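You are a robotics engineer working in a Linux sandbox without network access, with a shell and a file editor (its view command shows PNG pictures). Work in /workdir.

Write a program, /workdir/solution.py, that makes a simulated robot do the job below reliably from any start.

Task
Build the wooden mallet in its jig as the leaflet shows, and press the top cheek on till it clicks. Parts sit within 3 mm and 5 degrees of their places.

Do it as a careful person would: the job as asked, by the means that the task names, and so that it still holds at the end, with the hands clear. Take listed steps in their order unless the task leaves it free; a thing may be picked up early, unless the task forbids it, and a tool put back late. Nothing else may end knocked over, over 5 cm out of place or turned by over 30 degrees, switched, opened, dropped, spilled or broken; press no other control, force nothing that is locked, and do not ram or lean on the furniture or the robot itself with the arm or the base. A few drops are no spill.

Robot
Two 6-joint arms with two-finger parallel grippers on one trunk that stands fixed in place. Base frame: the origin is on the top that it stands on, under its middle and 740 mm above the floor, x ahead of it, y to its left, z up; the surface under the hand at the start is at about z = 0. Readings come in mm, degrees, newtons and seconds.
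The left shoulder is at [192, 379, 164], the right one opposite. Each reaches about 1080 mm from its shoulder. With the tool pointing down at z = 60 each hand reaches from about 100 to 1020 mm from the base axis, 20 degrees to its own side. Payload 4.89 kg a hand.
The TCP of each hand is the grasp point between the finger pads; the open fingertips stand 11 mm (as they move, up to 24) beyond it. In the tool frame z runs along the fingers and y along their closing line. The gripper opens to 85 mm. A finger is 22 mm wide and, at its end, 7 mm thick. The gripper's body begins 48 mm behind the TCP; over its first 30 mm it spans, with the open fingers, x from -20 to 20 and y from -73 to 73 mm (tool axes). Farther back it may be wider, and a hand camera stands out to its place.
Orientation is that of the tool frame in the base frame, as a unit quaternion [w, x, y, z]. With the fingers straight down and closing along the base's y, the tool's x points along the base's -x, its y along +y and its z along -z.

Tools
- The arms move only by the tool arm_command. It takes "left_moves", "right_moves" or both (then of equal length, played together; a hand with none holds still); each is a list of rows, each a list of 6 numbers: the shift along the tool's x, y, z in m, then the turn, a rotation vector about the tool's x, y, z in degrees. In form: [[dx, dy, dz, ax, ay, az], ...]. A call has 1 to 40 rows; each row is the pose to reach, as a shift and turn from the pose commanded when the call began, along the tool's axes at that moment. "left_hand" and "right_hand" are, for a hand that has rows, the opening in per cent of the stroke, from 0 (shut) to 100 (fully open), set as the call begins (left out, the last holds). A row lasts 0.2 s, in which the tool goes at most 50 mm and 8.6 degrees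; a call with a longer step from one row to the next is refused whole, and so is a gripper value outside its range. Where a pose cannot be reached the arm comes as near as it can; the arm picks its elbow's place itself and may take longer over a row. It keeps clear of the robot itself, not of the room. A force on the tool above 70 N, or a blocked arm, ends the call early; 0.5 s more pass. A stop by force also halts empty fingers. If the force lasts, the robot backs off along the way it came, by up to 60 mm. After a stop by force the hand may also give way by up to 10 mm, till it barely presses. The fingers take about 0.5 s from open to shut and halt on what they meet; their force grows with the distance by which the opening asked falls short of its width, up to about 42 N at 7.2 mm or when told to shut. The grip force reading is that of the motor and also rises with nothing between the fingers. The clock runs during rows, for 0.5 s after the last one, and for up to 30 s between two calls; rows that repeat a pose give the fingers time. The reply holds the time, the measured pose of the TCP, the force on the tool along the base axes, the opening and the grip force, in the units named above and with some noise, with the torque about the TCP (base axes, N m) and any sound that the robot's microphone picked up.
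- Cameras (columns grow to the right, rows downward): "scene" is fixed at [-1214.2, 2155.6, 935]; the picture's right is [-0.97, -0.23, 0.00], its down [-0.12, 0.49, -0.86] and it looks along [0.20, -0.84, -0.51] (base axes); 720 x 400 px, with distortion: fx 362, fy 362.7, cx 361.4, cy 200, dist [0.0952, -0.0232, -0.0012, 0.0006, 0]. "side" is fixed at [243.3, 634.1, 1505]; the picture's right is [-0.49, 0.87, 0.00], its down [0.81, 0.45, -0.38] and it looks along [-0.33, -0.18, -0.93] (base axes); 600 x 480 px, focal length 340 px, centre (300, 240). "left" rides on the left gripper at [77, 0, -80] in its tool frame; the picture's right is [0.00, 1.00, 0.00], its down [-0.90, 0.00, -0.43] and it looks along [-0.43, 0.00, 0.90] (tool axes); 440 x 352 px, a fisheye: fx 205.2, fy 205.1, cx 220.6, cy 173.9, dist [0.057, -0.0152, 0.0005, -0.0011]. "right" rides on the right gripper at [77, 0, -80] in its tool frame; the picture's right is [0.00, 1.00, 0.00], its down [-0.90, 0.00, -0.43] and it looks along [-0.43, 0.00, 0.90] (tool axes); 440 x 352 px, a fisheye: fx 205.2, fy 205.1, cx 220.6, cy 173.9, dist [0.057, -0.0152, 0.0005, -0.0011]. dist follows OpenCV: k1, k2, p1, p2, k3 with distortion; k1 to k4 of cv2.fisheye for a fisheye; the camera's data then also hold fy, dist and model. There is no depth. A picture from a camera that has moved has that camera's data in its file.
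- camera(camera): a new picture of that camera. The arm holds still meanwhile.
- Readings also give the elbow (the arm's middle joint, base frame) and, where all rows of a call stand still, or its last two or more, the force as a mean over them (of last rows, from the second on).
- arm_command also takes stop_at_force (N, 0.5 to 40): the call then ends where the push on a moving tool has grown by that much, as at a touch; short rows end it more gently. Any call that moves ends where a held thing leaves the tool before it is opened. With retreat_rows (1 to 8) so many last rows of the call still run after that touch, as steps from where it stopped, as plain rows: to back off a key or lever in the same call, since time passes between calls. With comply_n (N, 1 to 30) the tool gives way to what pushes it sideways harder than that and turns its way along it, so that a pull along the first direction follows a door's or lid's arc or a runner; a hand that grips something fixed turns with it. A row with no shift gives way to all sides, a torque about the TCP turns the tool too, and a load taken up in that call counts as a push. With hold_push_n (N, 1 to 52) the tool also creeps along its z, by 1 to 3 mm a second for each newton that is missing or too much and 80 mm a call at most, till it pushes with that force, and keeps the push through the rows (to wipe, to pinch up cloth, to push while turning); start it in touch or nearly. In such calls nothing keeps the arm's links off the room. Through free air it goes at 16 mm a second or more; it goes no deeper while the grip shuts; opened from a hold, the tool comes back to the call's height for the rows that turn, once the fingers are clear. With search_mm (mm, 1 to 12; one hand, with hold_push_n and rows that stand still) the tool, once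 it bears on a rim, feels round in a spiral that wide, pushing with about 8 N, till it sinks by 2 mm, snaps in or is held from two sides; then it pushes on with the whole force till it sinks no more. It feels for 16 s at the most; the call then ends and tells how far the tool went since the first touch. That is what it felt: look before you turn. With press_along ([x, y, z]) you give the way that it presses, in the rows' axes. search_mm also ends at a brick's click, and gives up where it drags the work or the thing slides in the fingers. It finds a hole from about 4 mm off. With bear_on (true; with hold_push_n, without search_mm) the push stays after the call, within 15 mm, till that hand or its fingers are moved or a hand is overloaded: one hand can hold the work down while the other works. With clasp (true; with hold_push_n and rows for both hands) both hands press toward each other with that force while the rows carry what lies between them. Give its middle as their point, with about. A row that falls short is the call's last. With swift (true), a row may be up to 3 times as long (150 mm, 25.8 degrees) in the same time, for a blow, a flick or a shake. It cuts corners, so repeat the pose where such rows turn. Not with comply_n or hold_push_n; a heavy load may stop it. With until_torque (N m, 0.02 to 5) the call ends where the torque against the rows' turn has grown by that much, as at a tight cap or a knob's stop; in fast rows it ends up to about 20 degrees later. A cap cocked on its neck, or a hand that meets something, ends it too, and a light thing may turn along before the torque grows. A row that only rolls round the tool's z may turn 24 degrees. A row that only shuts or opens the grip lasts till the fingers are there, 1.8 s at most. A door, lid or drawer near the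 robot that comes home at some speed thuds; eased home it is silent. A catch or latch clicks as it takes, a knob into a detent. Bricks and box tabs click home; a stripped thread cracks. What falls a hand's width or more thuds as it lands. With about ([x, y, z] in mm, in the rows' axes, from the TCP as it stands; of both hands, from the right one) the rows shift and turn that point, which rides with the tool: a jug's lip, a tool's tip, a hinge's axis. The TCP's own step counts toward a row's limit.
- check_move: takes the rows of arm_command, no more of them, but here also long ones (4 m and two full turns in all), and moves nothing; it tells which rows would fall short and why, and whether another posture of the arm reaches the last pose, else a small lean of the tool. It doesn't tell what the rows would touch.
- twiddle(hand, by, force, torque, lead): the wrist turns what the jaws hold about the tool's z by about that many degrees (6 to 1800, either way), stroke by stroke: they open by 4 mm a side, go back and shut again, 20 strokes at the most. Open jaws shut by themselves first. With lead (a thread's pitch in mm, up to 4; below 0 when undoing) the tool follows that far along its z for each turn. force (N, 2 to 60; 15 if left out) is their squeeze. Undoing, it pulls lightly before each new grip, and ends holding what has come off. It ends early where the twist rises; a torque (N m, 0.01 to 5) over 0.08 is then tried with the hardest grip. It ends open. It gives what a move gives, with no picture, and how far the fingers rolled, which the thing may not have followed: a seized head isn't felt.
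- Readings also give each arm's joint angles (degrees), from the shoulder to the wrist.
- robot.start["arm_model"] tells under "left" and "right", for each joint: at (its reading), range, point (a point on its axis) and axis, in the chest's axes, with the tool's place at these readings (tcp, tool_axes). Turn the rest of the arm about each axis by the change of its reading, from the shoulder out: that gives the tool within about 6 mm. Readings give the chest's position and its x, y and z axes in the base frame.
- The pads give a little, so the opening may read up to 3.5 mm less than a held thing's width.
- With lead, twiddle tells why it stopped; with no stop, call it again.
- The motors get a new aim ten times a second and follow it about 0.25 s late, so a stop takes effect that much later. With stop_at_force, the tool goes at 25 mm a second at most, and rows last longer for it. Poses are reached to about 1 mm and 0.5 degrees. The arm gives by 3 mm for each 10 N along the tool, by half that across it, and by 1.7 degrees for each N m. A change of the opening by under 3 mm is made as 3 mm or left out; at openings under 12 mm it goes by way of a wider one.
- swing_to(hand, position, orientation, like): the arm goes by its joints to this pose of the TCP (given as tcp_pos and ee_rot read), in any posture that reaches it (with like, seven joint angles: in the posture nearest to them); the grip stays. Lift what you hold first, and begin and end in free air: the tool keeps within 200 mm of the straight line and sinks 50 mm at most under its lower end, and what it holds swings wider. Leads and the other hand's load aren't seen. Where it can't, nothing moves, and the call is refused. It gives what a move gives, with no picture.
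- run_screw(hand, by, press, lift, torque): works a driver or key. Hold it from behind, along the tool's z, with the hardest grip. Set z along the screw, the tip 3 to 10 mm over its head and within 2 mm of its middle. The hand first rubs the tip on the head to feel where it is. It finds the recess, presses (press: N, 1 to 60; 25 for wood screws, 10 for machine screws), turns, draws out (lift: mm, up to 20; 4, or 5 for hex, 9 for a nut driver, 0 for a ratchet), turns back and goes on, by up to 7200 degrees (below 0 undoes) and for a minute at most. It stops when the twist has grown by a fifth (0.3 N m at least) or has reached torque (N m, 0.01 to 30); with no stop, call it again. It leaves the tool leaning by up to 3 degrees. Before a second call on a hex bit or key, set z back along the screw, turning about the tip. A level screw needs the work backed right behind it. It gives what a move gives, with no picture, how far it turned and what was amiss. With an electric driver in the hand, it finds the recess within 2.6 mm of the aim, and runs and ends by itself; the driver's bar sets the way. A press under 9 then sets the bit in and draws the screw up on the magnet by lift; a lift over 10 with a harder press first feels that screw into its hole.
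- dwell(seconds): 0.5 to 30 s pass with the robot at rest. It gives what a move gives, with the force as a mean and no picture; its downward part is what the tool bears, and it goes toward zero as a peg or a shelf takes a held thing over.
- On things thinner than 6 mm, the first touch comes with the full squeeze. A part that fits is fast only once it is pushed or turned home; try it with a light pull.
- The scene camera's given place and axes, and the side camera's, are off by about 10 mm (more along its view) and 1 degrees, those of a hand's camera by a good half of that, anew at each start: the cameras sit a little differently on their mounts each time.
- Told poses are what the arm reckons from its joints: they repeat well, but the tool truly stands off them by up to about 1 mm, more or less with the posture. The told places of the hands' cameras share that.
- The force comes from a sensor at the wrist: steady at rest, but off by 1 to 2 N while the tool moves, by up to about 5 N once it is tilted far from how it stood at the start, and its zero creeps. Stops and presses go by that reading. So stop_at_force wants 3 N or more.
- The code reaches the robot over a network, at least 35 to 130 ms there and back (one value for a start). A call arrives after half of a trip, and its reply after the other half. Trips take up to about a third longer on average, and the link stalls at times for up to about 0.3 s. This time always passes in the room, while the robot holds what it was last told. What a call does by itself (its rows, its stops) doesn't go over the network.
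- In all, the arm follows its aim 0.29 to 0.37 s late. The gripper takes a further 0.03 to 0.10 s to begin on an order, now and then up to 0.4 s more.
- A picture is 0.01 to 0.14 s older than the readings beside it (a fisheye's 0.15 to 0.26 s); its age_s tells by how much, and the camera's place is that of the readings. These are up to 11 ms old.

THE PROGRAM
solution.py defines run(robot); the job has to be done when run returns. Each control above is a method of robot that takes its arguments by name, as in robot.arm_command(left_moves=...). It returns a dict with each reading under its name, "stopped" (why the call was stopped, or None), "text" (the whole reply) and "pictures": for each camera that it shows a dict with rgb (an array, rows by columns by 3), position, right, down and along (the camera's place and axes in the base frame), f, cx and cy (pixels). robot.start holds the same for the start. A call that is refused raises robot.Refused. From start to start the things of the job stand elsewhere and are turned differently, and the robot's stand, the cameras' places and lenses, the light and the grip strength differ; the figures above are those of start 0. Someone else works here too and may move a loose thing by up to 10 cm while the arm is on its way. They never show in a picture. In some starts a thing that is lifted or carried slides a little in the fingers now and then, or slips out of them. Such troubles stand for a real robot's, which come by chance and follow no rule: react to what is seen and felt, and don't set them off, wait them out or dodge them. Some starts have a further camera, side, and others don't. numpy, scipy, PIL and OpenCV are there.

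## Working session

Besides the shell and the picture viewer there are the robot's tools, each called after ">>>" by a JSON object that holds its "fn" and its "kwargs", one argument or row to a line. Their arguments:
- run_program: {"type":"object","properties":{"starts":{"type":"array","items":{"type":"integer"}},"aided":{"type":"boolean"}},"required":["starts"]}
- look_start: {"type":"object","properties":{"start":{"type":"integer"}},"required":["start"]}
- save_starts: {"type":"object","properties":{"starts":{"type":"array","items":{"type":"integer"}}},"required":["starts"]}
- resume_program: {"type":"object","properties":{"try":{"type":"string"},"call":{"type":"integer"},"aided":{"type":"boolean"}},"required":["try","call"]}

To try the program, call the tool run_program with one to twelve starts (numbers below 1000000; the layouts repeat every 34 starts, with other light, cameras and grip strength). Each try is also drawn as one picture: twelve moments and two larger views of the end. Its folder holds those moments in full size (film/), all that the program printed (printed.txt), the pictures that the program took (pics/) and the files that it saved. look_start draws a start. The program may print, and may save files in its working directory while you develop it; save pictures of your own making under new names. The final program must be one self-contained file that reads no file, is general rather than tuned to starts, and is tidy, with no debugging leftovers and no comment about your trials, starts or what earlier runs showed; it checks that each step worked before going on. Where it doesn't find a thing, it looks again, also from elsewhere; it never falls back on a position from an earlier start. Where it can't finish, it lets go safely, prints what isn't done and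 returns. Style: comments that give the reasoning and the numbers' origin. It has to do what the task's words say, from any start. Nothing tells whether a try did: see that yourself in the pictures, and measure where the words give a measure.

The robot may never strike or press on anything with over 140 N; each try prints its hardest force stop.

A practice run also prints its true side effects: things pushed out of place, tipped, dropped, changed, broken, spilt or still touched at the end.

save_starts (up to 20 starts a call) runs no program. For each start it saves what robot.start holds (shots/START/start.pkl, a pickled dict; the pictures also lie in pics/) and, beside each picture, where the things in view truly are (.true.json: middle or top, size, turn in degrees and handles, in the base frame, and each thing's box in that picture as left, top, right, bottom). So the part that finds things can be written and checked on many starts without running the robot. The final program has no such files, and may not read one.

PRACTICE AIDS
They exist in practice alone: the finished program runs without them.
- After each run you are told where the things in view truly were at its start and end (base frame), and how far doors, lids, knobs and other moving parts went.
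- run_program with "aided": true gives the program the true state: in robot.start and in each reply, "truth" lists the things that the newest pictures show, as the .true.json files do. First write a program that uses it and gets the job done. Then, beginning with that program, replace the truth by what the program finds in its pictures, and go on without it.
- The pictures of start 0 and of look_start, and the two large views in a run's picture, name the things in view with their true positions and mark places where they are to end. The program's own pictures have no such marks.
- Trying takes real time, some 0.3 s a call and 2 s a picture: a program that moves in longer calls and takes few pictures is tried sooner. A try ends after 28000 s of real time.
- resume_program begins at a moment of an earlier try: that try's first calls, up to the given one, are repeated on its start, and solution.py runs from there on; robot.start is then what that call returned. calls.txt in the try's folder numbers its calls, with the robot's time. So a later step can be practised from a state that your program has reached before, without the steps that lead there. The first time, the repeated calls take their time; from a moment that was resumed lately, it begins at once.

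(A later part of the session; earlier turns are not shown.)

```bash
cd /workdir && sed -n 480,960p solution.py
```

```text
class Match:
    """Where a picture shows a body's edges, each sought within `reach` pixels of its expected place."""

    FAINT = 2.5  # grey levels per pixel; the grain of wood and camera stays under this

    def __init__(self, picture, body, others, reach, fine):
        self.picture, self.body = picture, body
        to_camera = np.linalg.inv(picture.pose) @ body.pose
        edges = body.shape.edges(np.linalg.inv(to_camera)[:3, 3], picture.focal[0], fine, body.upended)
        seen = picture.shows(apply(body.pose, edges[0]), body, others)
        self.points, tangents, outward, tints, self.weights = (column[seen] for column in edges)
        self.count = len(self.points)
        if not self.count:
            return
        pixels = picture.lens(apply(to_camera, self.points))
        along = unit(picture.lens(apply(to_camera, self.points + 0.1 * tangents)) - pixels)
        self.across = along[:, ::-1] * [1, -1]
        self.across *= np.sign(((picture.lens(apply(to_camera, self.points + 0.1 * outward)) - pixels)
                                * self.across).sum(1, keepdims=True))
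        steps = np.arange(-reach - 2.5, reach + 2.51, 0.5)
        line = pixels[:, None] + steps[:, None] * self.across[:, None]
        profile = np.mean([picture.sample(line + shift * along[:, None]) for shift in (-1.5, -0.5, 0.5, 1.5)], 0)
        change = -2 * gaussian_filter1d(profile, 1.5, axis=1, order=1)[:, 4:-4]
        if body.place[2] < BOARD_TOP / 2 and lean(body.pose) < 10:
            fall = (change * tints[:, None]).sum(-1)
        else:  # off the mat, the background may be lighter or darker
            fall = 0.55 * np.linalg.norm(change, axis=-1)
        steps, before, here, after = steps[5:-5], fall[:, :-2], fall[:, 1:-1], fall[:, 2:]
        peaks = np.where((here >= before) & (here > after), here, 0)
        best = (np.sqrt(np.maximum(peaks, 0)) * (1 - 0.4 * (steps / reach) ** 2)).argmax(1)
        before, here, after, self.strength = (a[np.arange(self.count), best] for a in (before, here, after, peaks))
        self.offset = steps[best] + 0.25 * (before - after) / np.minimum(before - 2 * here + after, -1e-6)
        self.offset -= body.shape.glare
        self.found = self.strength > self.FAINT
        self.targets = pixels + np.where(self.found, self.offset, 0)[:, None] * self.across

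    def linearised(self, scale):
        """Misses in pixels, their weights, and their derivatives by the body's frame and the camera's."""
        to_camera = np.linalg.inv(self.picture.pose) @ self.body.pose
        seen_at = apply(to_camera, self.points)
        pixels = self.picture.lens(seen_at)
        miss = ((pixels - self.targets) * self.across).sum(1)
        slope = np.stack([((self.picture.lens(seen_at + 0.01 * axis) - pixels) * self.across).sum(1)
                          for axis in np.eye(3)], 1) / 0.01
        local = slope @ to_camera[:3, :3]
        weight = self.weights * self.found * np.minimum(self.strength / 12, 1) / (1 + (miss / scale) ** 2) ** 2
        return (miss, weight, np.c_[local, np.radians(np.cross(self.points, local))],
                -np.c_[slope, np.radians(np.cross(seen_at, slope))])


# How far a body may be off its first guess: shifts in mm and turns in degrees, in its own frame.
LYING = np.array([20, 20, 0.01, 0.01, 0.01, 15])
TUMBLED = np.array([20, 20, 10, 15, 15, 15])
MOUNT_PLAY = np.array([6, 6, 12, 0.7, 0.7, 0.7])


def difference(before, after):
    """The nudge that leads from one frame to another."""
    step = np.linalg.inv(before) @ after
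    return np.r_[step[:3, 3], Rotation.from_matrix(step[:3, :3]).as_rotvec(degrees=True)]


def fit(bodies, pictures, reaches=(4, 3, 2, 1.5), play=LYING, others=(), camera=None):
    """Moves the bodies, and the camera's mount if it is given, till their edges meet the pictures'."""
    guesses = [body.pose for body in bodies] + [np.eye(4)]
    stiffness = 1 / np.r_[np.tile(play, len(bodies)), MOUNT_PLAY] ** 2
    for reach in reaches:
        matches = [(index, Match(picture, body, [*bodies, *others], reach, fine=reach <= 3))
                   for index, body in enumerate(bodies) for picture in pictures]
        for scale in (reach, 0.7 * reach, 0.5 * reach):
            poses = [body.pose for body in bodies] + [camera.mount if camera else np.eye(4)]
            normal = np.diag(stiffness)
            pull = stiffness * np.concatenate([difference(*pair) for pair in zip(guesses, poses)])
            for index, match in matches:
                if match.count:
                    miss, weight, by_body, by_mount = match.linearised(scale)
                    rows = np.zeros((match.count, len(stiffness)))
                    rows[:, 6 * index:6 * index + 6] = by_body
                    rows[:, -6:] = by_mount * (match.picture.camera is camera)
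                    normal += rows.T @ (weight[:, None] * rows)
                    pull += rows.T @ (weight * miss)
            steps = -np.linalg.solve(normal, pull).reshape(-1, 6)
            for body, step in zip(bodies, steps):
                body.pose = body.pose @ nudge(step)
            if camera:
                camera.mount = camera.mount @ nudge(steps[-1])


def support(body, pictures, others=()):
    """The share of the body's visible edges that the pictures show where they belong; near views count most."""
    hits = total = 0.0
    for picture in pictures:
        match = Match(picture, body, others, 2, fine=True)
        if match.count:
            weight = np.linalg.norm(picture.pose[:3, 3] - body.place) ** -2
            hits += weight * match.weights @ (match.found * np.exp(-0.5 * (match.offset / 0.8) ** 2))
            total += weight * max(match.weights.sum(), 0.3 * len(body.shape.rim))
    return hits / total if total else 0.0


def anchor(picture, jig, others):
    """Takes the arm's own error, up to 1 mm, out of a picture's place, so that it agrees with others about the jig."""
    seen = Body("jig", jig.pose)
    fit([seen], [picture], (3, 2, 1.5), np.array([0.5, 0.5, 0.3, 0.05, 0.05, 0.1]), others)
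    picture.told = jig.pose @ np.linalg.inv(seen.pose) @ picture.told
    return picture


@dataclasses.dataclass(order=True)
class Trial:
    """A body, and how well the pictures bear it out."""

    score: float
    body: Body = dataclasses.field(compare=False)


def slid(body, pinch, picture, others):
    """The best trial for a part that is held at its point `pinch`.

    Between the pads it can slide, mostly downwards and by some 6 mm at a time, and pitch.  A close fit
    catches about half of that, so it is started from a grid of such slides.
    """
    across = np.rint(picture.tool[:3, 1] @ body.pose[:3, :3])
    along = unit(np.cross(across, body.pose[2, :3]))
    down = np.cross(across, along)
    play = np.r_[3.5 - 2.5 * abs(across), 0.4 + 3.6 * abs(across)]
    trials = []
    for shifts, pitches in (((0, -3.5, 3.5), (0, -7, 7)), ((0, -5, 5), (-14, 14, -21, 21, -28, 28))):
        for shift, drop, pitch in itertools.product(shifts, (0, 5, 10), pitches):
            slide = nudge(np.r_[pinch + shift * along + drop * down, pitch * across]) @ frame(*-pinch)
            guess = Body(body.name, body.pose @ slide)
            fit([guess], [picture], (3, 2, 1.5), play, others)
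            # Of two that fit alike, the smaller slide is the likelier.
            change = difference(body.pose, guess.pose)
            trials.append(Trial(support(guess, [picture], others) - 0.004 * np.linalg.norm(change), guess))
        if max(trials).score > 0.65:
            break
    return max(trials)


def contrast(body, pictures, spots, beside, tint, others):
    """How much brighter the spots are than the points beside them on a face; None if that is not in view."""
    spots, beside = apply(body.pose, spots), apply(body.pose, beside)
    ratios, weights = [], []
    for picture in pictures:
        seen = picture.shows(spots, None, [b for b in others if b is not body]) & picture.shows(beside, body, others)
        seen &= abs(unit(picture.pose[:3, 3] - beside) @ body.pose[:3, 2]) > 0.3
        if seen.any():
            one, other = (picture.sample(picture.project(points[seen])) @ tint + 3 for points in (spots, beside))
            ratios.append(np.median(np.log(one / other)))
            weights.append(np.linalg.norm(picture.pose[:3, 3] - body.place) ** -4)
    return np.exp(np.average(ratios, weights=weights)) if ratios else None


def roominess(body, others):
    """1 if there is room for the body where it is; less as it would reach over 4 mm into the bench or the others."""
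    shape = body.shape
    inner = shape.rim - 4 * shape.outward
    inner = apply(body.pose, np.vstack([inner - 4 * UP, inner - (THICK - 4) * UP]))
    inside = np.zeros(len(inner), bool)
    for other in others:
        local = apply(np.linalg.inv(other.pose), inner)
        inside |= np.any([slab.depth(local) > 0 for slab in other.shape.slabs], 0)
    lowest = np.vstack([inner, apply(body.pose, shape.tips)])[:, 2].min()
    return (1 - inside.mean()) ** 2 * np.interp(lowest, [-12, -4], [0.3, 1])


def likeness(body, pictures, others):
    """The edge support, cut down where the room is taken, or holes or pegs belie the part's name or way up.

    A hole is at most 0.7 times as bright as the face round it.  In blue light, the pale pegs are at least 1.9 times
    as bright as a cheek, and what shows in their place on a smooth cheek at most 1.35 times.
    """
    score, holes = support(body, pictures, others) * roominess(body, others), body.shape.holes
    tests = [(holes, holes + [9, 0, 0], PALE, [0.9, 0.7])] if len(holes) else []
    if "cheek" in body.name:
        tips, feet = np.c_[PEGS, [PEG_TOP - 2] * 4], np.c_[PEGS, [THICK] * 4]
        tests.append((tips, feet * [0.5, 1, 1], BLUE, [1.4, 1.8] if body.shape.pegs else [1.8, 1.4]))
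        if not body.shape.pegs:
            tests.append((feet, feet + [9, 0, 0], PALE, [0.55, 0.75]))
    cut = np.interp(abs(body.pose[2, 2]), [0.7, 0.95], [0.92, 0.4])  # a steep face may lie in deep shadow
    for spots, beside, tint, (wrong, right) in tests:
        ratio = contrast(body, pictures, spots, beside, tint, others)
        if ratio is not None:
            score *= np.interp((ratio - wrong) / (right - wrong), [0, 1], [cut, 1])
    return score


class TopView:
    """The pictures laid together on the level plane at height z."""

    def __init__(self, pictures, z, area, cell):
        (x0, x1), (y0, y1) = area
        self.z, self.cell, self.origin = z, cell, np.array([x0, y0])
        grid = np.stack(np.meshgrid(np.arange(x0, x1, cell), np.arange(y0, y1, cell), [z], indexing="ij"), -1)[:, :, 0]
        self.eyes = [picture.pose[:3, 3] for picture in pictures]
        self.layers, mat = [], 0
        for picture in pictures:
            seen = picture.shows(grid[::3, ::3].reshape(-1, 3)).reshape(grid[::3, ::3].shape[:2])
            seen = cv2.erode(np.kron(seen, np.ones((3, 3))), np.ones((3, 3)))[:len(grid), :grid.shape[1]]
            weight = seen * (100 / np.linalg.norm(grid - picture.pose[:3, 3], axis=-1)) ** 4
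            pixels = picture.project(grid)
            self.layers.append((cv2.GaussianBlur(picture.sample(pixels), (0, 0), 1.0), weight))
            mat = mat + weight * picture.sample(pixels, picture.mat())
        self.weight = sum(weight for _, weight in self.layers) + 1e-12
        # A thing's middle lies in a patch that is not mat, and not far from that patch's edge.
        self.depth = cell * cv2.distanceTransform(np.uint8(mat < 0.5 * self.weight), cv2.DIST_L2, 3)

    def candidates(self, name, count, turn_step=5.0, taken=()):
        """Bodies at the places where the outline of the shape's top fits best, away from the taken ones."""
        shape, bins = SHAPES[name], 24
        level = shape.rim[:, 2] == shape.top
        stride = max(1, level.sum() // 40)
        rim, outward = shape.rim[level][::stride], shape.outward[level][::stride]
        falls = np.zeros((bins,) + self.weight.shape, np.float32)
        for rgb, weight in self.layers:
            by_x, by_y = np.gradient(rgb @ np.float32(shape.slabs[0].tint))
            for k in range(bins // 2):
                angle = 2 * np.pi * k / bins
                fall = -(np.cos(angle) * by_x + np.sin(angle) * by_y)
                square = (fall ** 2 / (np.hypot(by_x, by_y) + 1) / (abs(fall) + 5)) * weight / self.weight
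                falls[k] += square * (fall > 0)
                falls[k + bins // 2] += square * (fall < 0)
        middle = shape.middle * [1, 1, 0]
        pad = int(np.abs(rim - middle).max() * 1.5 / self.cell) + 2
        falls = np.pad(falls, ((0, 0), (pad, pad), (pad, pad)))
        cells = np.argwhere((self.depth > 4) & (self.depth < 110))
        for body in taken:
            local = apply(np.linalg.inv(body.pose), np.c_[self.origin + self.cell * cells, np.zeros(len(cells))])
            cells = cells[np.all([slab.depth(local * [1, 1, 0] + UP) < 0 for slab in body.shape.slabs], 0)]
        flat = (cells[:, 0] + pad) * falls.shape[2] + cells[:, 1] + pad
        turns = np.arange(0, 360, turn_step)
        scores = np.zeros((len(turns), len(cells)), np.float32)
        for row, yaw in zip(scores, turns):
            shifts = np.rint(apply(frame(yaw=yaw), rim - middle) / self.cell).astype(int)
            sides = np.rint((np.degrees(np.arctan2(outward[:, 1], outward[:, 0])) + yaw) * bins / 360).astype(int)
            for (dx, dy, _), side in zip(shifts, sides % bins):
                row += falls[side].ravel()[flat + dx * falls.shape[2] + dy]
        bodies = []
        while len(bodies) < count and scores.size and scores.max() > 0.15 * len(rim):
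            turn, cell = np.unravel_index(scores.argmax(), scores.shape)
            x, y = self.origin + self.cell * cells[cell]
            bodies.append(Body(name, frame(x, y, self.z - shape.top, turns[turn]) @ frame(*-middle)))
            near = np.linalg.norm(cells - cells[cell], axis=1) * self.cell < 0.4 * np.abs(rim - middle).max()
            scores[np.ix_(abs(wrap(turns - turns[turn], 180 if "cheek" in name else 360)) < 40, near)] = 0
        return bodies

    def edge_distances(self, bins):
        """For each picture and each direction, how far every cell is from an edge that runs that way."""
        result = []
        for rgb, weight in self.layers:
            by_x, by_y = np.gradient(rgb, axis=(0, 1))
            across = (by_x + 1j * by_y) ** 2  # the doubled angle leaves out which side is the brighter
            across = across.sum(-1)
            strength = np.sqrt(abs(across)).astype(np.float32)
            edge = (strength > 3) & (strength > 0.8 * cv2.dilate(strength, np.ones((3, 3)))) & (weight > 0)
            direction = np.angle(across) / (2 * np.pi) * bins
            result.append([self.cell * cv2.distanceTransform(np.uint8(~edge | (abs(wrap(direction - k, bins)) > 1)),
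                                                             cv2.DIST_L2, 3) for k in range(bins)])
        return np.array(result)

    def tumbled(self, name, floor, count=5):
        """Bodies for a part that has fallen any way up, by hill climbing from many random poses.

        `floor` gives the height of what is known to lie under some points.
        """
        shape, bins, random = SHAPES[name], 12, np.random.default_rng(0)
        spots, faces, sides = shape.skeleton()
        vectors = np.float32([spots, faces, sides, np.cross(faces, sides)]).reshape(-1, 3)
        distances, limit = self.edge_distances(bins), np.array(self.weight.shape) - 1

        def scores(centres, turns, blur):
            spot, face, side, tangent = np.split(vectors @ np.float32(turns).transpose(0, 2, 1), 4, axis=1)
            spot += np.float32(centres[:, None])
            total = 0
            for eye, distance in zip(np.float32(self.eyes), distances):
                sight = eye - spot
                slant = sight[..., :2] / sight[..., 2:]
                cells = np.rint((eye[:2] + slant * (self.z - eye[2]) - self.origin) / self.cell).astype(int)
                cells = np.clip(cells, 0, limit)
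                run = tangent[..., :2] - tangent[..., 2:] * slant
                way = np.rint((np.arctan2(run[..., 1], run[..., 0]) / np.pi + 0.5) * bins).astype(int) % bins
                # An edge is an outline if one of its faces is in view, and a fainter crease if both are.
                facing = sum(np.einsum("ijk,ijk->ij", normal, sight) > 0 for normal in (face, side))
                weight = np.float32([0, 1, 0.5])[facing] * np.minimum(np.hypot(run[..., 0], run[..., 1]), 1)
                nearness = 1 / (1 + (distance[way, cells[..., 0], cells[..., 1]] / blur) ** 2)
                total += (weight * nearness).sum(1) / (weight.sum(1) + 1e-6)
            sunk = np.maximum(floor(spot) - spot[..., 2] - 3, 0).mean(1)
            return total / len(self.eyes) - 0.05 * sunk

        # Degrees about each axis that move the outline about as far as a shift by a millimetre.
        step = np.minimum(70 / np.linalg.norm(np.cross(spots[:, None], np.eye(3)), axis=-1).max(0), 4) * [1, 1, 0.7]

        def jiggled(turns, mm):
            noise = random.normal(size=(len(turns), 3)) * step * mm
            return turns @ Rotation.from_rotvec(noise, degrees=True).as_matrix()

        cells = np.argwhere(self.depth > 4)
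        if not len(cells):
            return []
        # The guesses rest on what is under them: on a face, a long edge or an end, give or take a slant.
        stances = [(0, 0), (0, 0), (90, 0)] + ([] if name == "handle" else [(0, 90)])
        batches = []
        for tip, roll in stances * 12:
            rest = Rotation.from_euler("yx", [tip, roll], degrees=True).as_matrix()
            spin = Rotation.from_rotvec(random.uniform(0, 7, (5000, 1)) * UP).as_matrix()
            turns = jiggled(spin @ rest, random.uniform(0, 12, (5000, 1)))
            centres = np.c_[self.origin + self.cell * cells[random.integers(len(cells), size=5000)], np.zeros(5000)]
            placed = centres[:, None] + spots @ turns.transpose(0, 2, 1)
            centres[:, 2] = np.sort(floor(placed) - placed[..., 2], 1)[:, -3] + random.exponential(5, 5000)
            batches.append((centres, turns, scores(centres, turns, 5)))
        centres, turns, merit = (np.concatenate(column) for column in zip(*batches))
        for keep, blur in zip((1200, 800, 500, 400, 300, 200, 150, 100, 100), (5, 4, 4, 3, 3, 2.5, 2, 2, 2)):
            parents = np.repeat(merit.argsort()[-keep:], 24)
            mm = blur * np.tile(np.linspace(0, 0.8, 24), keep)[:, None]
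            centres = centres[parents] + random.normal(size=(len(mm), 3)) * [1, 1, 2] * mm
            turns = jiggled(turns[parents], mm)
            merit = scores(centres, turns, blur)
            best = 24 * np.arange(keep) + merit.reshape(keep, 24).argmax(1)
            centres, turns, merit = centres[best], turns[best], merit[best]
        bodies = []
        for index in (-merit).argsort():
            body = Body(name, frame(*centres[index] - turns[index] @ shape.middle))
            body.pose[:3, :3] = turns[index]
            if all(abs(difference(twin.pose, other.pose)).max() > 10 for twin in body.twins() for other in bodies):
                bodies.append(body)
        return bodies[:count]


def fitted(guess, pictures, play, others, reaches=(3, 3, 2, 1.5), handicap=0.0):
    """A guess fitted to the pictures, with its likeness."""
    body = Body(guess.name, guess.pose)
    fit([body], pictures, reaches, play, others)
    return Trial(likeness(body, pictures, others) - handicap, body)


def flat_trials(names, pictures, area, others):
    """Trials for the places in the area where such parts may lie flat on the mat."""
    if not pictures:
        return []
    top = TopView(pictures, THICK, area, 2)
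    return [fitted(guess, pictures, LYING, others, (5, 3, 2, 1.5))
            for name in names for guess in top.candidates(name, 8 if "block" in name else 6, taken=others)]


# ---------------------------------------------------------------------------
# The bench as a height map

TALLEST = 280.0  # the leaflets, at 265 mm, are the tallest things on the bench
WALL = 720.0  # the window wall stands at x = 740
CELL = 2.0
CORNER = np.array([-200.0, -700.0])
CELLS = np.stack(np.meshgrid(np.arange(500), np.arange(900), indexing="ij"), -1) * CELL + CORNER


def cell_of(points):
    index = np.rint((points[..., :2] - CORNER) / CELL).astype(int)
    return np.clip(index[..., 0], 0, CELLS.shape[0] - 1), np.clip(index[..., 1], 0, CELLS.shape[1] - 1)


def widen(heights, mm):
    size = 2 * int(mm / CELL) + 1
    return cv2.dilate(heights, cv2.getStructuringElement(cv2.MORPH_ELLIPSE, (size, size)))


def relief(bodies):
    """The height map of the bodies alone."""
    heights = np.zeros(CELLS.shape[:2], np.float32)
    for body in bodies:
        for slab in body.shape.solids:
            corners = np.vstack([apply(body.pose, np.c_[slab.corners, [z] * len(slab.corners)])
                                 for z in (slab.low, slab.high)])
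            outline = cv2.convexHull(np.rint(16 * (corners[:, 1::-1] - CORNER[::-1]) / CELL).astype(np.int32))
            patch = cv2.fillConvexPoly(np.zeros_like(heights), outline, float(corners[:, 2].max()), shift=4)
            heights = np.maximum(heights, patch)
    return heights


def overlap(body, others):
    """Whether the body's outline covers more of the others' than a poor fit could."""
    return ((relief([body]) > 0) & (relief(others) > 0)).sum() * CELL ** 2 > 300


def clutter_from(pictures, bodies):
    """The most that anything but the bodies can stand up.

    A sight line that reaches the mat has passed through free air, so each cell
    is lower than the lowest such line over it.
    """
    coarse = CELLS[1::3, 1::3]
    heights = np.full(coarse.shape[:2], TALLEST, np.float32)
    for picture in pictures:
        mat = picture.mat()
        for z in np.arange(0, min(TALLEST, picture.pose[2, 3] - 20), 6.0):
            rows, columns = np.nonzero(heights > z)
            pixels = picture.project(np.c_[coarse[rows, columns], np.full(len(rows), z)])
            free = picture.inside(pixels)
            free[free] = mat[tuple(np.rint(pixels[free, ::-1]).astype(int).T)] > 0
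            heights[rows[free], columns[free]] = z
    heights = cv2.morphologyEx(heights, cv2.MORPH_OPEN, np.ones((3, 3), np.uint8))  # stains on the mat
    heights = np.kron(heights, np.ones((3, 3), np.float32))[:CELLS.shape[0], :CELLS.shape[1]]
    known = relief(bodies)
    heights[widen(known, 6) > 0] = 0
    heights[(widen(known, 24) > 0) & (heights < 50)] = 0  # the bodies' shadows and the gaps between them
    for base in ARM_BASE.values():  # the arms' own feet, which Posture looks after
        heights[np.linalg.norm(CELLS - base[:2], axis=-1) < 150] = 0
    return heights


def box_points(low, high, spacing):
    """Points on the faces of a box."""
    axes = [np.linspace(a, b, 2 + int(abs(b - a) / spacing)) for a, b in zip(low, high)]
    points = np.stack(np.meshgrid(*axes), -1).reshape(-1, 3)
    return points[((points == low) | (points == high)).any(1)]


class Outline:
    """Points in the tool frame round the hand, 1 mm off the pads and some 4 mm off the rest, and round its load."""

    def __init__(self, opening, grip_width, shape=None, in_hand=None):
        tip, half = fingertip(grip_width), opening / 2
        finger = np.vstack([box_points((-12, half, tip - 18), (12, half + 8, tip), 6),
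                            box_points((-14, half, tip - 42), (14, half + 15, tip - 18), 10),
                            box_points((-18, half, -65), (18, half + 35, tip - 42), 12)])
        self.load = np.zeros((0, 3))
        if shape:
            rim = np.vstack([shape.rim[::3], shape.corners]) * [1, 1, 0]
            self.load = apply(in_hand, np.vstack([rim + UP, rim + THICK * UP, shape.tips]))
        self.points = np.vstack([finger, finger * [1, -1, 1], self.load,
                                 box_points((-24, -74, -100), (24, 74, -62), 16),
                                 box_points((-24, -30, -62), (24, 30, -44), 12),
                                 box_points((-44, -48, -160), (44, 48, -76), 22),
                                 box_points((44, -26, -125), (102, 26, -66), 18)])  # the camera


WIDE_OPEN = Outline(85, 85)


class Room:
    """Tells which tool poses are clear of the bench's things and of the robot, as these stand just now."""

    AROUND = np.vstack([[[np.cos(a), np.sin(a), 0] for a in np.arange(8) * np.pi / 4], -UP])

    def __init__(self, side, clutter, bodies, other_arm):
        self.side, self.others = side, [MAST, *other_arm]
        self.tight = np.maximum(clutter, relief(bodies))
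        self.tight[CELLS[..., 0] > WALL] = 2000
        # Travel gets 12 mm all round, as the arm cuts corners by up to 10 mm.
        self.roomy = widen(self.tight, 12) + 12

    def allows(self, poses, outline, travel=False, margin=MARGIN):
        posture = Posture(self.side, poses)
        clear = posture.clearance(self.others, outline.load) > margin
        placed = posture.place(outline.points)[clear]
        clear[clear] = (placed[..., 2] > (self.roomy if travel else self.tight)[cell_of(placed)]).all(1)
        for start, end, radius in posture.forearm + posture.wrist:
            skin = np.linspace(start, end, 5)[:, :, None] + (radius + 8) * self.AROUND
            clear &= (skin[..., 2] > self.roomy[cell_of(skin)]).all((0, 2))
        return clear

    def route(self, start, goal, outline):
        """Waypoints from one pose to another: up out of the clutter, across, and down.  None if there are none."""
        ends = []
        for pose in (start, goal):
            # With the yaw counted from the arm's bearing, no leg runs into the end of the last joint's range.
            bearing = Posture(self.side, pose).bearing[0]
            column = raised(np.r_[pose[:3], bearing + wrap(pose[3] - bearing), pose[4:]], np.arange(0, 400, 8))
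            roomy = self.allows(column, outline, True, 0)
            column = column[:roomy.argmax() + 1]
            gaps = Posture(self.side, column).clearance(self.others, outline.load)
            # The way out may go a little inside the margin, so that the arm can leave wherever it could come.
            if not roomy.any() or gaps.min() < (min(MARGIN, gaps[0]) - 4 if pose is start else MARGIN - 2):
                return None
            ends.append((column, gaps[-1]))
        (up, first_gap), (down, last_gap) = ends
        # Rising meets nothing on the bench, but coming down may.
        if not self.allows(down, outline, margin=0).all():
            return None
        across = self.crossing(up[-1], down[-1], outline, (first_gap, last_gap))
```

```bash
cd /workdir && sed -n 960,1430p solution.py
```

```text
        across = self.crossing(up[-1], down[-1], outline, (first_gap, last_gap))
        return [*across, down[0]] if across else None

    def crossing(self, first, last, outline, end_gaps):
        """The shortest chain of straight legs over a random scatter of clear poses; low ones are preferred."""
        def straight(one, other):
            # Corners are cut here too, so the margin grows by 12 mm away from the ends.
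            poses = between(one, other)
            margins = [gap - 2 + np.linalg.norm(poses - end, axis=1) / 10 for end, gap in zip((first, last), end_gaps)]
            return self.allows(poses, outline, True, np.minimum(np.minimum(*margins), MARGIN + 12)).all()

        if straight(first, last):
            return [first, last]
        scatter = self.scatter(first, last)
        stones = np.vstack([first, last, scatter[self.allows(scatter, outline, True, MARGIN + 14)]])
        spaced = stones * [1, 1, 1, 3, 3, 3]  # a degree takes about as long as 3 mm
        cost = np.linalg.norm(spaced[:, None] - spaced, axis=-1)
        near = cost <= np.sort(cost, 1)[:, [min(14, len(stones) - 1)]]
        cost *= (near | near.T) * (1 + (stones[:, 2:3] + stones[:, 2]) / 400)
        tested = set()
        while len(tested) < 400:
            onward = dijkstra(cost, indices=1, return_predecessors=True)[1]
            if onward[0] < 0:
                break
            chain = [0]
            while chain[-1] != 1:
                chain.append(onward[chain[-1]])
            legs = set(zip(chain, chain[1:]))
            for one, other in legs - tested:
                if not straight(stones[one], stones[other]):
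                    cost[one, other] = cost[other, one] = 0
            tested |= legs
            if all(cost[leg] for leg in legs):
                way, ahead = [first], stones[chain[1:]]
                while len(ahead):  # leave out the stones that can be skipped
                    reach = next(k for k in range(len(ahead))[::-1] if k == 0 or straight(way[-1], ahead[k]))
                    way, ahead = [*way, ahead[reach]], ahead[reach + 1:]
                return way
        return None

    def scatter(self, first, last, count=500):
        """Random poses about the curve that leads from one pose to the other round the arm's base."""
        random, base = np.random.default_rng(0), ARM_BASE[self.side][:2]
        ends = np.array([first, last])
        out = ends[:, :2] - base
        ends[:, :2] = np.c_[np.linalg.norm(out, axis=1), np.arctan2(out[:, 1], out[:, 0])]
        poses = ends[0] + np.clip(random.uniform(-0.3, 1.3, (count, 1)), 0, 1) * (ends[1] - ends[0])
        noise = random.normal(size=(count, 6)) * random.uniform(0.1, 1, (count, 1)) * [160, 0.25, 200, 40, 12, 0]
        noise[:, 2] = abs(noise[:, 2])
        poses += noise
        poses[:, :2] = base + poses[:, :1] * np.c_[np.cos(poses[:, 1]), np.sin(poses[:, 1])]
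        return poses


# ---------------------------------------------------------------------------
# Grips and places

# The leaflet's steps 2 to 6, with each part's place in the jig's frame.  Its view from above
# shows the handle's dovetail standing 8 mm proud of the head.
STEPS = {
    "pegged cheek": frame(0, 0, BOARD_TOP),
    "far block": frame(45, 0, BOARD_TOP + THICK),
    "near block": frame(-45, 0, BOARD_TOP + THICK),
    "handle": frame(0, 29 + 8 - 150, BOARD_TOP + THICK),
    "top cheek": frame(0, 0, BOARD_TOP + 2 * THICK),
}
RISE = 60.0  # the hand comes down from this far over a grip, where the fingertips clear the pegs
LIFT = 25.0  # a part is lifted this far, over the flat ones, and is lowered gently from as far over what it will meet


class Grip:
    """A way to take a part by two opposite sides.

    `tool` is the tool's frame in the part's, and `pinch` the part's point between the pads.  `spare` is how much
    wider than the part the fingers open on their way down.  Only a firm grip is good for building a part in.
    `stance` is how the part is set down on the mat, in the frame that it has when it lies flat there.
    """

    def __init__(self, tool, pinch, width, spare, cost, firm=False, stance=np.eye(4)):
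        self.tool, self.pinch, self.stance = tool, np.asarray(pinch, float), stance
        self.width, self.opening, self.cost, self.firm = width, width + spare, cost - spare / 2 - firm, firm

    def at(self, part_pose):
        return tool_pose(part_pose @ self.tool)

    def tipping(self, spot):
        """For a part that is stood down by its faces: the poses in which the wide open hand tips it on to the spot.

        One fingertip follows the arc of the point that it pushes, so it neither rubs nor shoves the part along.
        The parts fall by themselves from 18 degrees on (the handle from 29).
        """
        standing = spot @ self.stance
        pose, face = self.at(standing), standing[:3, 2]
        tool = tool_frames(pose)[:3, :3]
        finger = tool @ [0, 42.5 * np.sign(face @ tool[:, 1]), fingertip(85)]
        pinch = apply(standing, self.pinch)
        pivot, height = (pinch - THICK / 2 * face) * [1, 1, 0], pinch[2] - 4
        turns = np.radians(np.arange(-5, 55, 5))[:, None]
        arc = (pivot + (THICK * np.cos(turns) - height * np.sin(turns)) * face
               + (THICK * np.sin(turns) + height * np.cos(turns)) * UP)
        return np.c_[arc - finger, np.tile(pose[3:], (len(arc), 1))]


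def flat_grips(name):
    """The grips of a part that lies the right way up.  Central and deep ones cost least.

    The shallow ones keep the fingertips over the jig's board, for a part that lies close beside it.
    """
    turns, shifts = {"pegged cheek": ((0, 180), (0, -12, 12, -24, 24)),
                     "top cheek": ((0, 180), (0, -15, 15, -30, 30)),
                     "handle": ((90, 270), (0, -20, 20, -40, 40, -60))}.get(name, ((0, 90, 180, 270), (0, -8, 8)))
    middle = {"far block": -4.6, "near block": 4.6}.get(name, 0.0)  # the centre of mass
    # With these tilts the camera looks down on the held part's end, and so sees if it slides.
    liked = 25 if name == "handle" else 15
    grips = []
    for turn, tilt, shift, above, spare in itertools.product(turns, (0, 8, 15, 20, 25, 30, 36, -8, -15), shifts,
                                                             (3, 7, BOARD_TOP + 2), (14, 8)):
        width, firm = 58.0, above < THICK / 2
        if name == "handle":
            width = 2 * np.interp(shift, [-80, 45], [16.6, 13.2])
        elif turn % 180:  # across a block's wedge, at the wider edge of the pads
            width, firm = 50.2, False
        slope = np.radians(tilt)
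        tip = above + 11 * abs(np.sin(slope))  # a corner of the 22 mm pad is its lowest point
        height = tip + fingertip(width) * np.cos(slope)
        back = (height - (tip + THICK) / 2) * np.tan(slope)
        spot = (middle, shift) if turn % 180 else (middle + shift, 0)
        tool = frame(*spot, 0, turn) @ tool_frames([back, 0, height, 0, tilt, 0])
        cost = abs(shift) / 8 + abs(tilt - liked) / 10 + above / 2
        grips.append(Grip(tool, (*spot, THICK / 2), width, spare, cost, firm))
    return grips


def edge_grips(shape, foot, by_faces):
    """Grips with which a fallen part is stood on the edge that faces `foot`, to be tipped on to its underside.

    One that is on edge already is taken by its faces.  One that is upside down is taken by its sides with the
    wrist leaning back by some 25 degrees, and is then swung through a right angle.
    """
    edge = frame(*(shape.corners @ foot).max() * foot)
    stance = edge @ nudge([0, 0, 0, *90 * np.cross(UP, foot)]) @ np.linalg.inv(edge)
    centre, facing = apply(stance, shape.middle), np.degrees(np.arctan2(foot[1], foot[0]))
    if by_faces:
        # The fingertips keep clear of the pegs, which begin 16 mm from the cheek's ends.
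        width, depth = THICK, 5 if shape.pegs and foot[0] else 9
        sideways = np.cross(UP, foot)
        reach = min(np.ptp(shape.corners @ sideways) / 2 - 8, 20 if shape.pegs else 50)
        ways = [(centre + (centre[2] - depth) * UP + shift * sideways, facing + turn, tilt, abs(shift) + abs(tilt))
                for shift in (0, -15, 15, -30, 30, -42, 42) if abs(shift) < reach
                for turn in (90, 270) for tilt in (0, 15, -15, 30, -30, 45)]
    else:
        width, depth = (58.0 if foot[0] else 50.2), 1.5
        ways = [(centre + shift * UP, facing + 180, tilt, shift + abs(tilt - 65) + 40)
                for shift in (0, 8, 16) for tilt in (55, 60, 65, 72, 80)]
    back = np.linalg.inv(stance)
    return [Grip(back @ tool_frames([*pinch, yaw, tilt, 0]) @ frame(z=depth - fingertip(width)), apply(back, pinch),
                 width, spare, cost / 8, stance=stance)
            for pinch, yaw, tilt, cost in ways for spare in (24, 14, 8)]


def righting_grips(body):
    """The grips that bring a part a step nearer to lying flat, the right way up."""
    shape, slant = body.shape, lean(body.pose)
    feet = np.array([(1.0, 0, 0), (-1, 0, 0), (0, 1, 0), (0, -1, 0)])
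    grips = [*flat_grips(body.name)] if slant < 65 else []
    if 20 < slant < 160:
        grips += edge_grips(shape, feet[(feet @ body.pose[2, :3]).argmin()], by_faces=True)
    if slant > 115:
        for foot in feet[:4 if "block" in body.name else 2]:
            grips += edge_grips(shape, foot, by_faces=False)
    return grips


def shifting_grips(body):
    """Grips with which a part that is upside down is moved as it lies, to where there is room to right it."""
    flip = nudge([0, 0, THICK, 180, 0, 0])
    stance = frame(z=PEG_TOP - THICK if body.shape.pegs else 0) @ flip
    return [Grip(flip @ grip.tool, apply(flip, grip.pinch), grip.width, grip.opening - grip.width, grip.cost + 30,
                 stance=stance) for grip in flat_grips(body.name) if lean(body.pose) > 115]


def usable(room, grips, part_pose, setting_down=False, margin=MARGIN + 1):
    """Those of the grips with which the hand can come down on a part at this pose."""
    clear = np.zeros(len(grips), bool)
    for size in {(grip.opening, grip.width) for grip in grips}:
        chosen = [k for k, grip in enumerate(grips) if (grip.opening, grip.width) == size]
        poses = np.array([grips[k].at(part_pose @ grips[k].stance if setting_down else part_pose) for k in chosen])
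        low = room.allows(poses, Outline(*size), margin=margin)
        low[low] = room.allows(raised(poses[low], RISE), WIDE_OPEN, margin=margin)
        clear[chosen] = low
    return [grip for grip, fine in zip(grips, clear) if fine]


def passable(room, body, grip, target, hover):
    """Whether there are ways to get to the part, and to carry it in this grip to so far over the target pose."""
    outline = Outline(grip.width, grip.width, body.shape, np.linalg.inv(grip.tool))
    start, goal = raised(grip.at(body.pose), LIFT), raised(grip.at(target), hover)
    return (Posture(room.side, [start, goal]).clearance(room.others, outline.load).min() > MARGIN
            and room.route(start, goal, outline) is not None
            and room.route(raised(goal, RISE), raised(start, RISE - LIFT), WIDE_OPEN) is not None)


def goals(name, head):
    """A part's place, given the frame of the mallet's head; a cheek fits either way round."""
    return [head @ STEPS[name] @ frame(yaw=turn) for turn in ((0, 180) if "cheek" in name else (0,))]


# ---------------------------------------------------------------------------
# Moving

class Arm:
    """One arm, its latest readings, and its camera."""

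    def __init__(self, robot, side):
        self.robot, self.side, self.camera = robot, side, Camera()
        self.sounds = []
        self.read(robot.start)
        self.aim = self.tool  # the commanded pose, from which rows count

    def read(self, reply):
        w, x, y, z = reply[f"{self.side}_ee_rot"]
        self.tool = frame(*reply[f"{self.side}_tcp_pos"])
        self.tool[:3, :3] = Rotation.from_quat([x, y, z, w]).as_matrix()
        self.width = reply[f"{self.side}_width"]
        self.stopped = reply.get("stopped")
        self.sounds += [line for line in reply.get("text", "").splitlines() if line.startswith("heard:")]

    @property
    def pose(self):
        return tool_pose(self.tool)

    @property
    def links(self):
        return [(start[0], end[0], radius) for start, end, radius in Posture(self.side, self.pose).links]

    def play(self, tools, **options):
        """Runs through the tool frames, one a row.  Returns False if it was stopped on the way."""
        for first in range(0, len(tools), 24):  # so that a call stays under half a turn
            chunk = tools[first:first + 24]
            rows = np.array([difference(self.aim, tool) for tool in chunk]) / [1000, 1000, 1000, 1, 1, 1]
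            try:
                self.read(self.robot.arm_command(**{f"{self.side}_moves": rows.round(6).tolist()}, **options))
            except self.robot.Refused as refusal:
                raise Setback(f"a move was refused ({refusal})") from refusal
            # Each move lands some 0.3 mm off its aim by chance, so the reading only corrects a share of it.
            miss = difference(chunk[-1], self.tool)
            trusted = not self.stopped and abs(miss).max() < 1.5
            self.aim = chunk[-1] @ nudge(0.3 * miss) if trusted else self.tool
            if self.stopped:
                return False
        return True

    def follow(self, waypoints, mm=36.0, **options):
        """Goes along the waypoints in rows of at most so many mm and 6 degrees, then rests for two rows."""
        poses = [self.pose]
        poses[0][3] = waypoints[0][3] - wrap(waypoints[0][3] - poses[0][3])
        for waypoint in waypoints:
            if abs(waypoint - poses[-1]).max() > 1e-6:
                poses += [*between(poses[-1], waypoint, mm, 6.0)]
        return self.play(tool_frames(poses[1:] + 2 * poses[-1:]), **options)

    def shift(self, place, mm=12.0, **options):
        """Takes the TCP straight to a place, without any turn."""
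        count = 1 + int(np.linalg.norm(place - self.aim[:3, 3]) / mm)
        tools = np.repeat(self.aim[None], count + 2, 0)
        tools[:, :3, 3] = np.vstack([np.linspace(self.aim[:3, 3], place, count + 1)[1:], place, place])
        return self.play(tools, **options)

    def rise(self, mm):
        return self.shift(raised(self.pose, mm)[:3])

    def push_down(self, force, rows, **options):
        self.play(rows * [self.aim], hold_push_n=force, press_along=(-UP @ self.aim[:3, :3]).tolist(), **options)
        self.aim = self.tool

    def set_fingers(self, opening):
        self.play(2 * [self.aim], **{f"{self.side}_hand": float(np.clip(opening / 0.85, 0, 100))})

    def picture(self, other_links):
        reply = self.robot.camera(camera=self.side)
        return Picture(reply["pictures"][self.side], self.camera, self.tool, self.width, self.links[:3] + other_links)


# ---------------------------------------------------------------------------
# Getting about and finding things

# Out of the other arm's way, and above everything on the bench.
PARKED = {"left": np.array([-250.0, 740, 400, 150, 0, 0]), "right": np.array([430.0, -330, 380, 0, 0, 0])}
# Views of the bench from above its tallest things; the two by the wall look down along the leaflets' faces.
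SWEEP = np.array([[400, 800, 330, 30, 25, 0], [486, 550, 330, 0, 25, 0], [610, 580, 330, -120, 0, 0],
                  [486, 300, 330, 0, 25, 0], [610, 200, 330, 140, 0, 0], [450, 30, 330, -20, 25, 0]], float)
SECOND_SWEEP = np.array([[380, -60, 330, -70, 25, 0], [270, 130, 330, -60, 25, 0], [400, 420, 330, 60, 25, 0],
                         [250, 720, 330, 60, 25, 0], [430, 950, 330, 70, 25, 0]], float)
BENCH = ((-20, 620), (-320, 1000))
# A part's likeness is 0.7 to 0.98 where it is, and under 0.5 where it is not.
SURE, CERTAIN = 0.6, 0.72


class Workshop:
    """The arms, and what is known of the things round them."""

    def __init__(self, robot):
        self.left, self.right = Arm(robot, "left"), Arm(robot, "right")
        self.arm = self.left  # the one at work; the other is parked
        self.bodies = {}
        self.built = []  # the names of the parts that are in place
        self.clutter = np.full(CELLS.shape[:2], TALLEST, np.float32)
        self.doubts = 0  # how many looks have not been quite sure
        self.grip = None
        self.held = None  # the body in the hand
        self.in_hand = None  # its frame in the tool's

    def partner(self, arm):
        return self.right if arm is self.left else self.left

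    def others(self, *names):
        return [body for name, body in self.bodies.items() if name not in names]

    def room(self, arm=None, without=None):
        """The room that an arm has once the other one is parked."""
        arm = arm or self.arm
        side = self.partner(arm).side
        standing = self.others(without, self.held and self.held.name)
        return Room(arm.side, self.clutter, standing, Posture(side, PARKED[side]).links)

    def outline(self):
        return Outline(self.arm.width, self.arm.width, self.held and self.held.shape, self.in_hand)

    def travel(self, goal):
        """Goes to the pose by a clear way.  Returns False if there is none."""
        way = self.room().route(self.arm.pose, goal, self.outline())
        if way is None:
            return False
        if not self.arm.follow(way) or np.linalg.norm(self.arm.pose[:3] - goal[:3]) > 6:
            raise Setback(f"the arm did not get to its goal ({self.arm.stopped})")
        return True

    def go(self, goal):
        if not self.travel(goal):
            raise Setback("there is no clear way")

    def use(self, arm):
        if arm is not self.arm:
            self.go(PARKED[self.arm.side])
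            self.arm = arm
        if not arm.camera.calibrated:
            self.calibrate([])

    def snap(self):
        picture = self.arm.picture(self.partner(self.arm).links)
        if self.held:
            self.held.pose = self.arm.tool @ self.in_hand
        return picture

    def views(self, point, distance, turns=(0,), tilts=(25,)):
        """Pictures of a point from as near the wished poses as the room allows.

        The turns count from the direction in which the arm reaches out.  At a tilt of 18 degrees the camera is
        right over the point; it takes other tilts to tell heights.
        """
        pictures = []
        bearing = np.degrees(np.arctan2(*(point - ARM_BASE[self.arm.side])[1::-1]))
        # Farther off, turned, or tilted; the smallest changes are tried first.
        changes = itertools.product((1, 1.2, 1.5, 1.9), (0, 20, -20, 45, -45, 75, -75, 110, -110),
                                    (0, 15, -15, -25, 30))
        changes = np.array(sorted(changes, key=lambda change: 100 * change[0] + abs(change[1]) / 2 + abs(change[2])))
        # The point goes 8 degrees off the camera's axis, into the free field ahead of the fingers.
        aims = [77, 0, -80] + distance * changes[:, :1] * [-0.30, 0, 0.954]
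        for turn, tilt in zip(turns, itertools.cycle(tilts)):
            poses = np.zeros((len(changes), 6))
            poses[:, 3:5] = changes[:, 1:] + [bearing + turn, tilt]
            poses[:, :3] = point - (tool_frames(poses)[:, :3, :3] @ aims[..., None])[..., 0]
            clear = self.room().allows(poses, self.outline(), True, MARGIN + 2)
            if any(self.travel(pose) for pose in poses[clear][:6]):
                pictures.append(self.snap())
        return pictures

    def sweep(self, poses):
        return [self.snap() for pose in poses if self.travel(pose)]

    def survey(self):
        """Finds the jig, the parts, and what else stands in the way."""
        for arm in (self.left, self.right):
            arm.follow([raised(arm.pose, max(0, 340 - arm.pose[2]))])
        self.right.follow([PARKED["right"]])
        self.bodies, pictures = {}, []
        for poses in (SWEEP, SECOND_SWEEP):
            pictures += self.sweep(poses)
            if "jig" in self.bodies or self.recognise_jig(pictures):
                self.recognise(pictures)
            if len(self.bodies) == len(SHAPES):
                break
        if "jig" not in self.bodies:
            raise Setback("the jig is not to be seen")
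        self.clutter = clutter_from(pictures, self.others())
        self.calibrate(pictures)

    def recognise_jig(self, pictures):
        """The jig is big enough to be found while the camera's mount is still unknown; it then gives the mount."""
        camera, trials = self.arm.camera, []
        for jig in TopView(pictures, BOARD_TOP, BENCH, 5).candidates("jig", 3, turn_step=3):
            camera.mount = np.eye(4)
            fit([jig], pictures, (9, 7, 5, 3, 2, 1.5), camera=camera)
            trials.append((support(jig, pictures), jig, camera.mount))
        score, jig, mount = max(trials, key=lambda trial: trial[0], default=(0, None, None))
        camera.mount = mount if score > SURE else np.eye(4)
        if score > SURE:
            self.bodies["jig"] = jig
        return score > SURE

    def calibrate(self, pictures):
        """Fits the camera's mount to views of the jig from several sides and heights."""
        jig, camera, play = self.bodies["jig"], self.arm.camera, LYING
        saddle, head = apply(jig.pose, [[0, -200, BOARD_TOP], [0, 0, BOARD_TOP]])
        if self.arm is self.right:  # the left camera has settled the jig's place
            jig, play = Body("jig", jig.pose), LYING / 200
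        if not pictures:
            pictures = self.views(saddle, 340, (-50, 0, 50))
            fit([jig], pictures, (12, 9, 7, 5, 3, 2), play, self.others("jig"), camera)
        pictures += self.views(saddle, 180, (-40, 30))
        if self.arm is self.left:
            pictures += self.views(head, 180, (-70, 0, 70))
        fit([jig], pictures, (4, 3, 2, 1.5, 1.5), play, self.others("jig"), camera)
        score = support(jig, pictures, self.others("jig"))
        if score < SURE:
            camera.mount = np.eye(4)
            raise Setback(f"the {self.arm.side} camera's views of the jig do not agree")
        camera.calibrated = True

    def recognise(self, pictures):
        """Enters the loose parts that the pictures show flat on the mat, and returns their names."""
        names = [name for name in STEPS if name not in self.built]
        known, found = self.others(*names), []
        for trial in sorted(flat_trials(names, pictures, BENCH, known), reverse=True):
            body = trial.body
            if trial.score > SURE and body.name not in found and not overlap(body, known):
                self.bodies[body.name] = body
                known.append(body)
                found.append(body.name)
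        return found

    def close_views(self, point, distance, turns, tilts):
        pictures = self.views(point, distance, turns, tilts)
        if np.linalg.norm(point - self.bodies["jig"].place) < 350:
            for picture in pictures:
                anchor(picture, self.bodies["jig"], self.others("jig"))
        return pictures

    def find_again(self, name):
        """Finds a part anew: where it should be, else round about there, else anywhere on the bench."""
        self.arm.set_fingers(85)
        last = self.bodies.pop(name, None)
        if last and self.find_near(last):
            return
        self.use(self.left)
        pictures = []
        for poses in (SWEEP, SECOND_SWEEP):
            pictures += self.sweep(poses)
            if name in self.recognise(pictures):
                self.clutter = np.minimum(self.clutter, clutter_from(pictures, self.others()))
                return
        seated = Body(name, goals(name, self.bodies["jig"].pose)[0])
        if not any(self.find_near(guess) for guess in (last, seated, last) if guess):
            raise Failure(f"the {name} is not to be seen")

    def find_near(self, last):
        """Looks for a part within 20 cm of where it was last, however it lies.  Returns whether it is there."""
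        name, others = last.name, self.others()
        # The long handle needs more distance, and shows its chamfered edges best from right above.
        near, tilts = (260, (18, 25)) if name == "handle" else (190, (2, 38))
        floor = relief(others)
```

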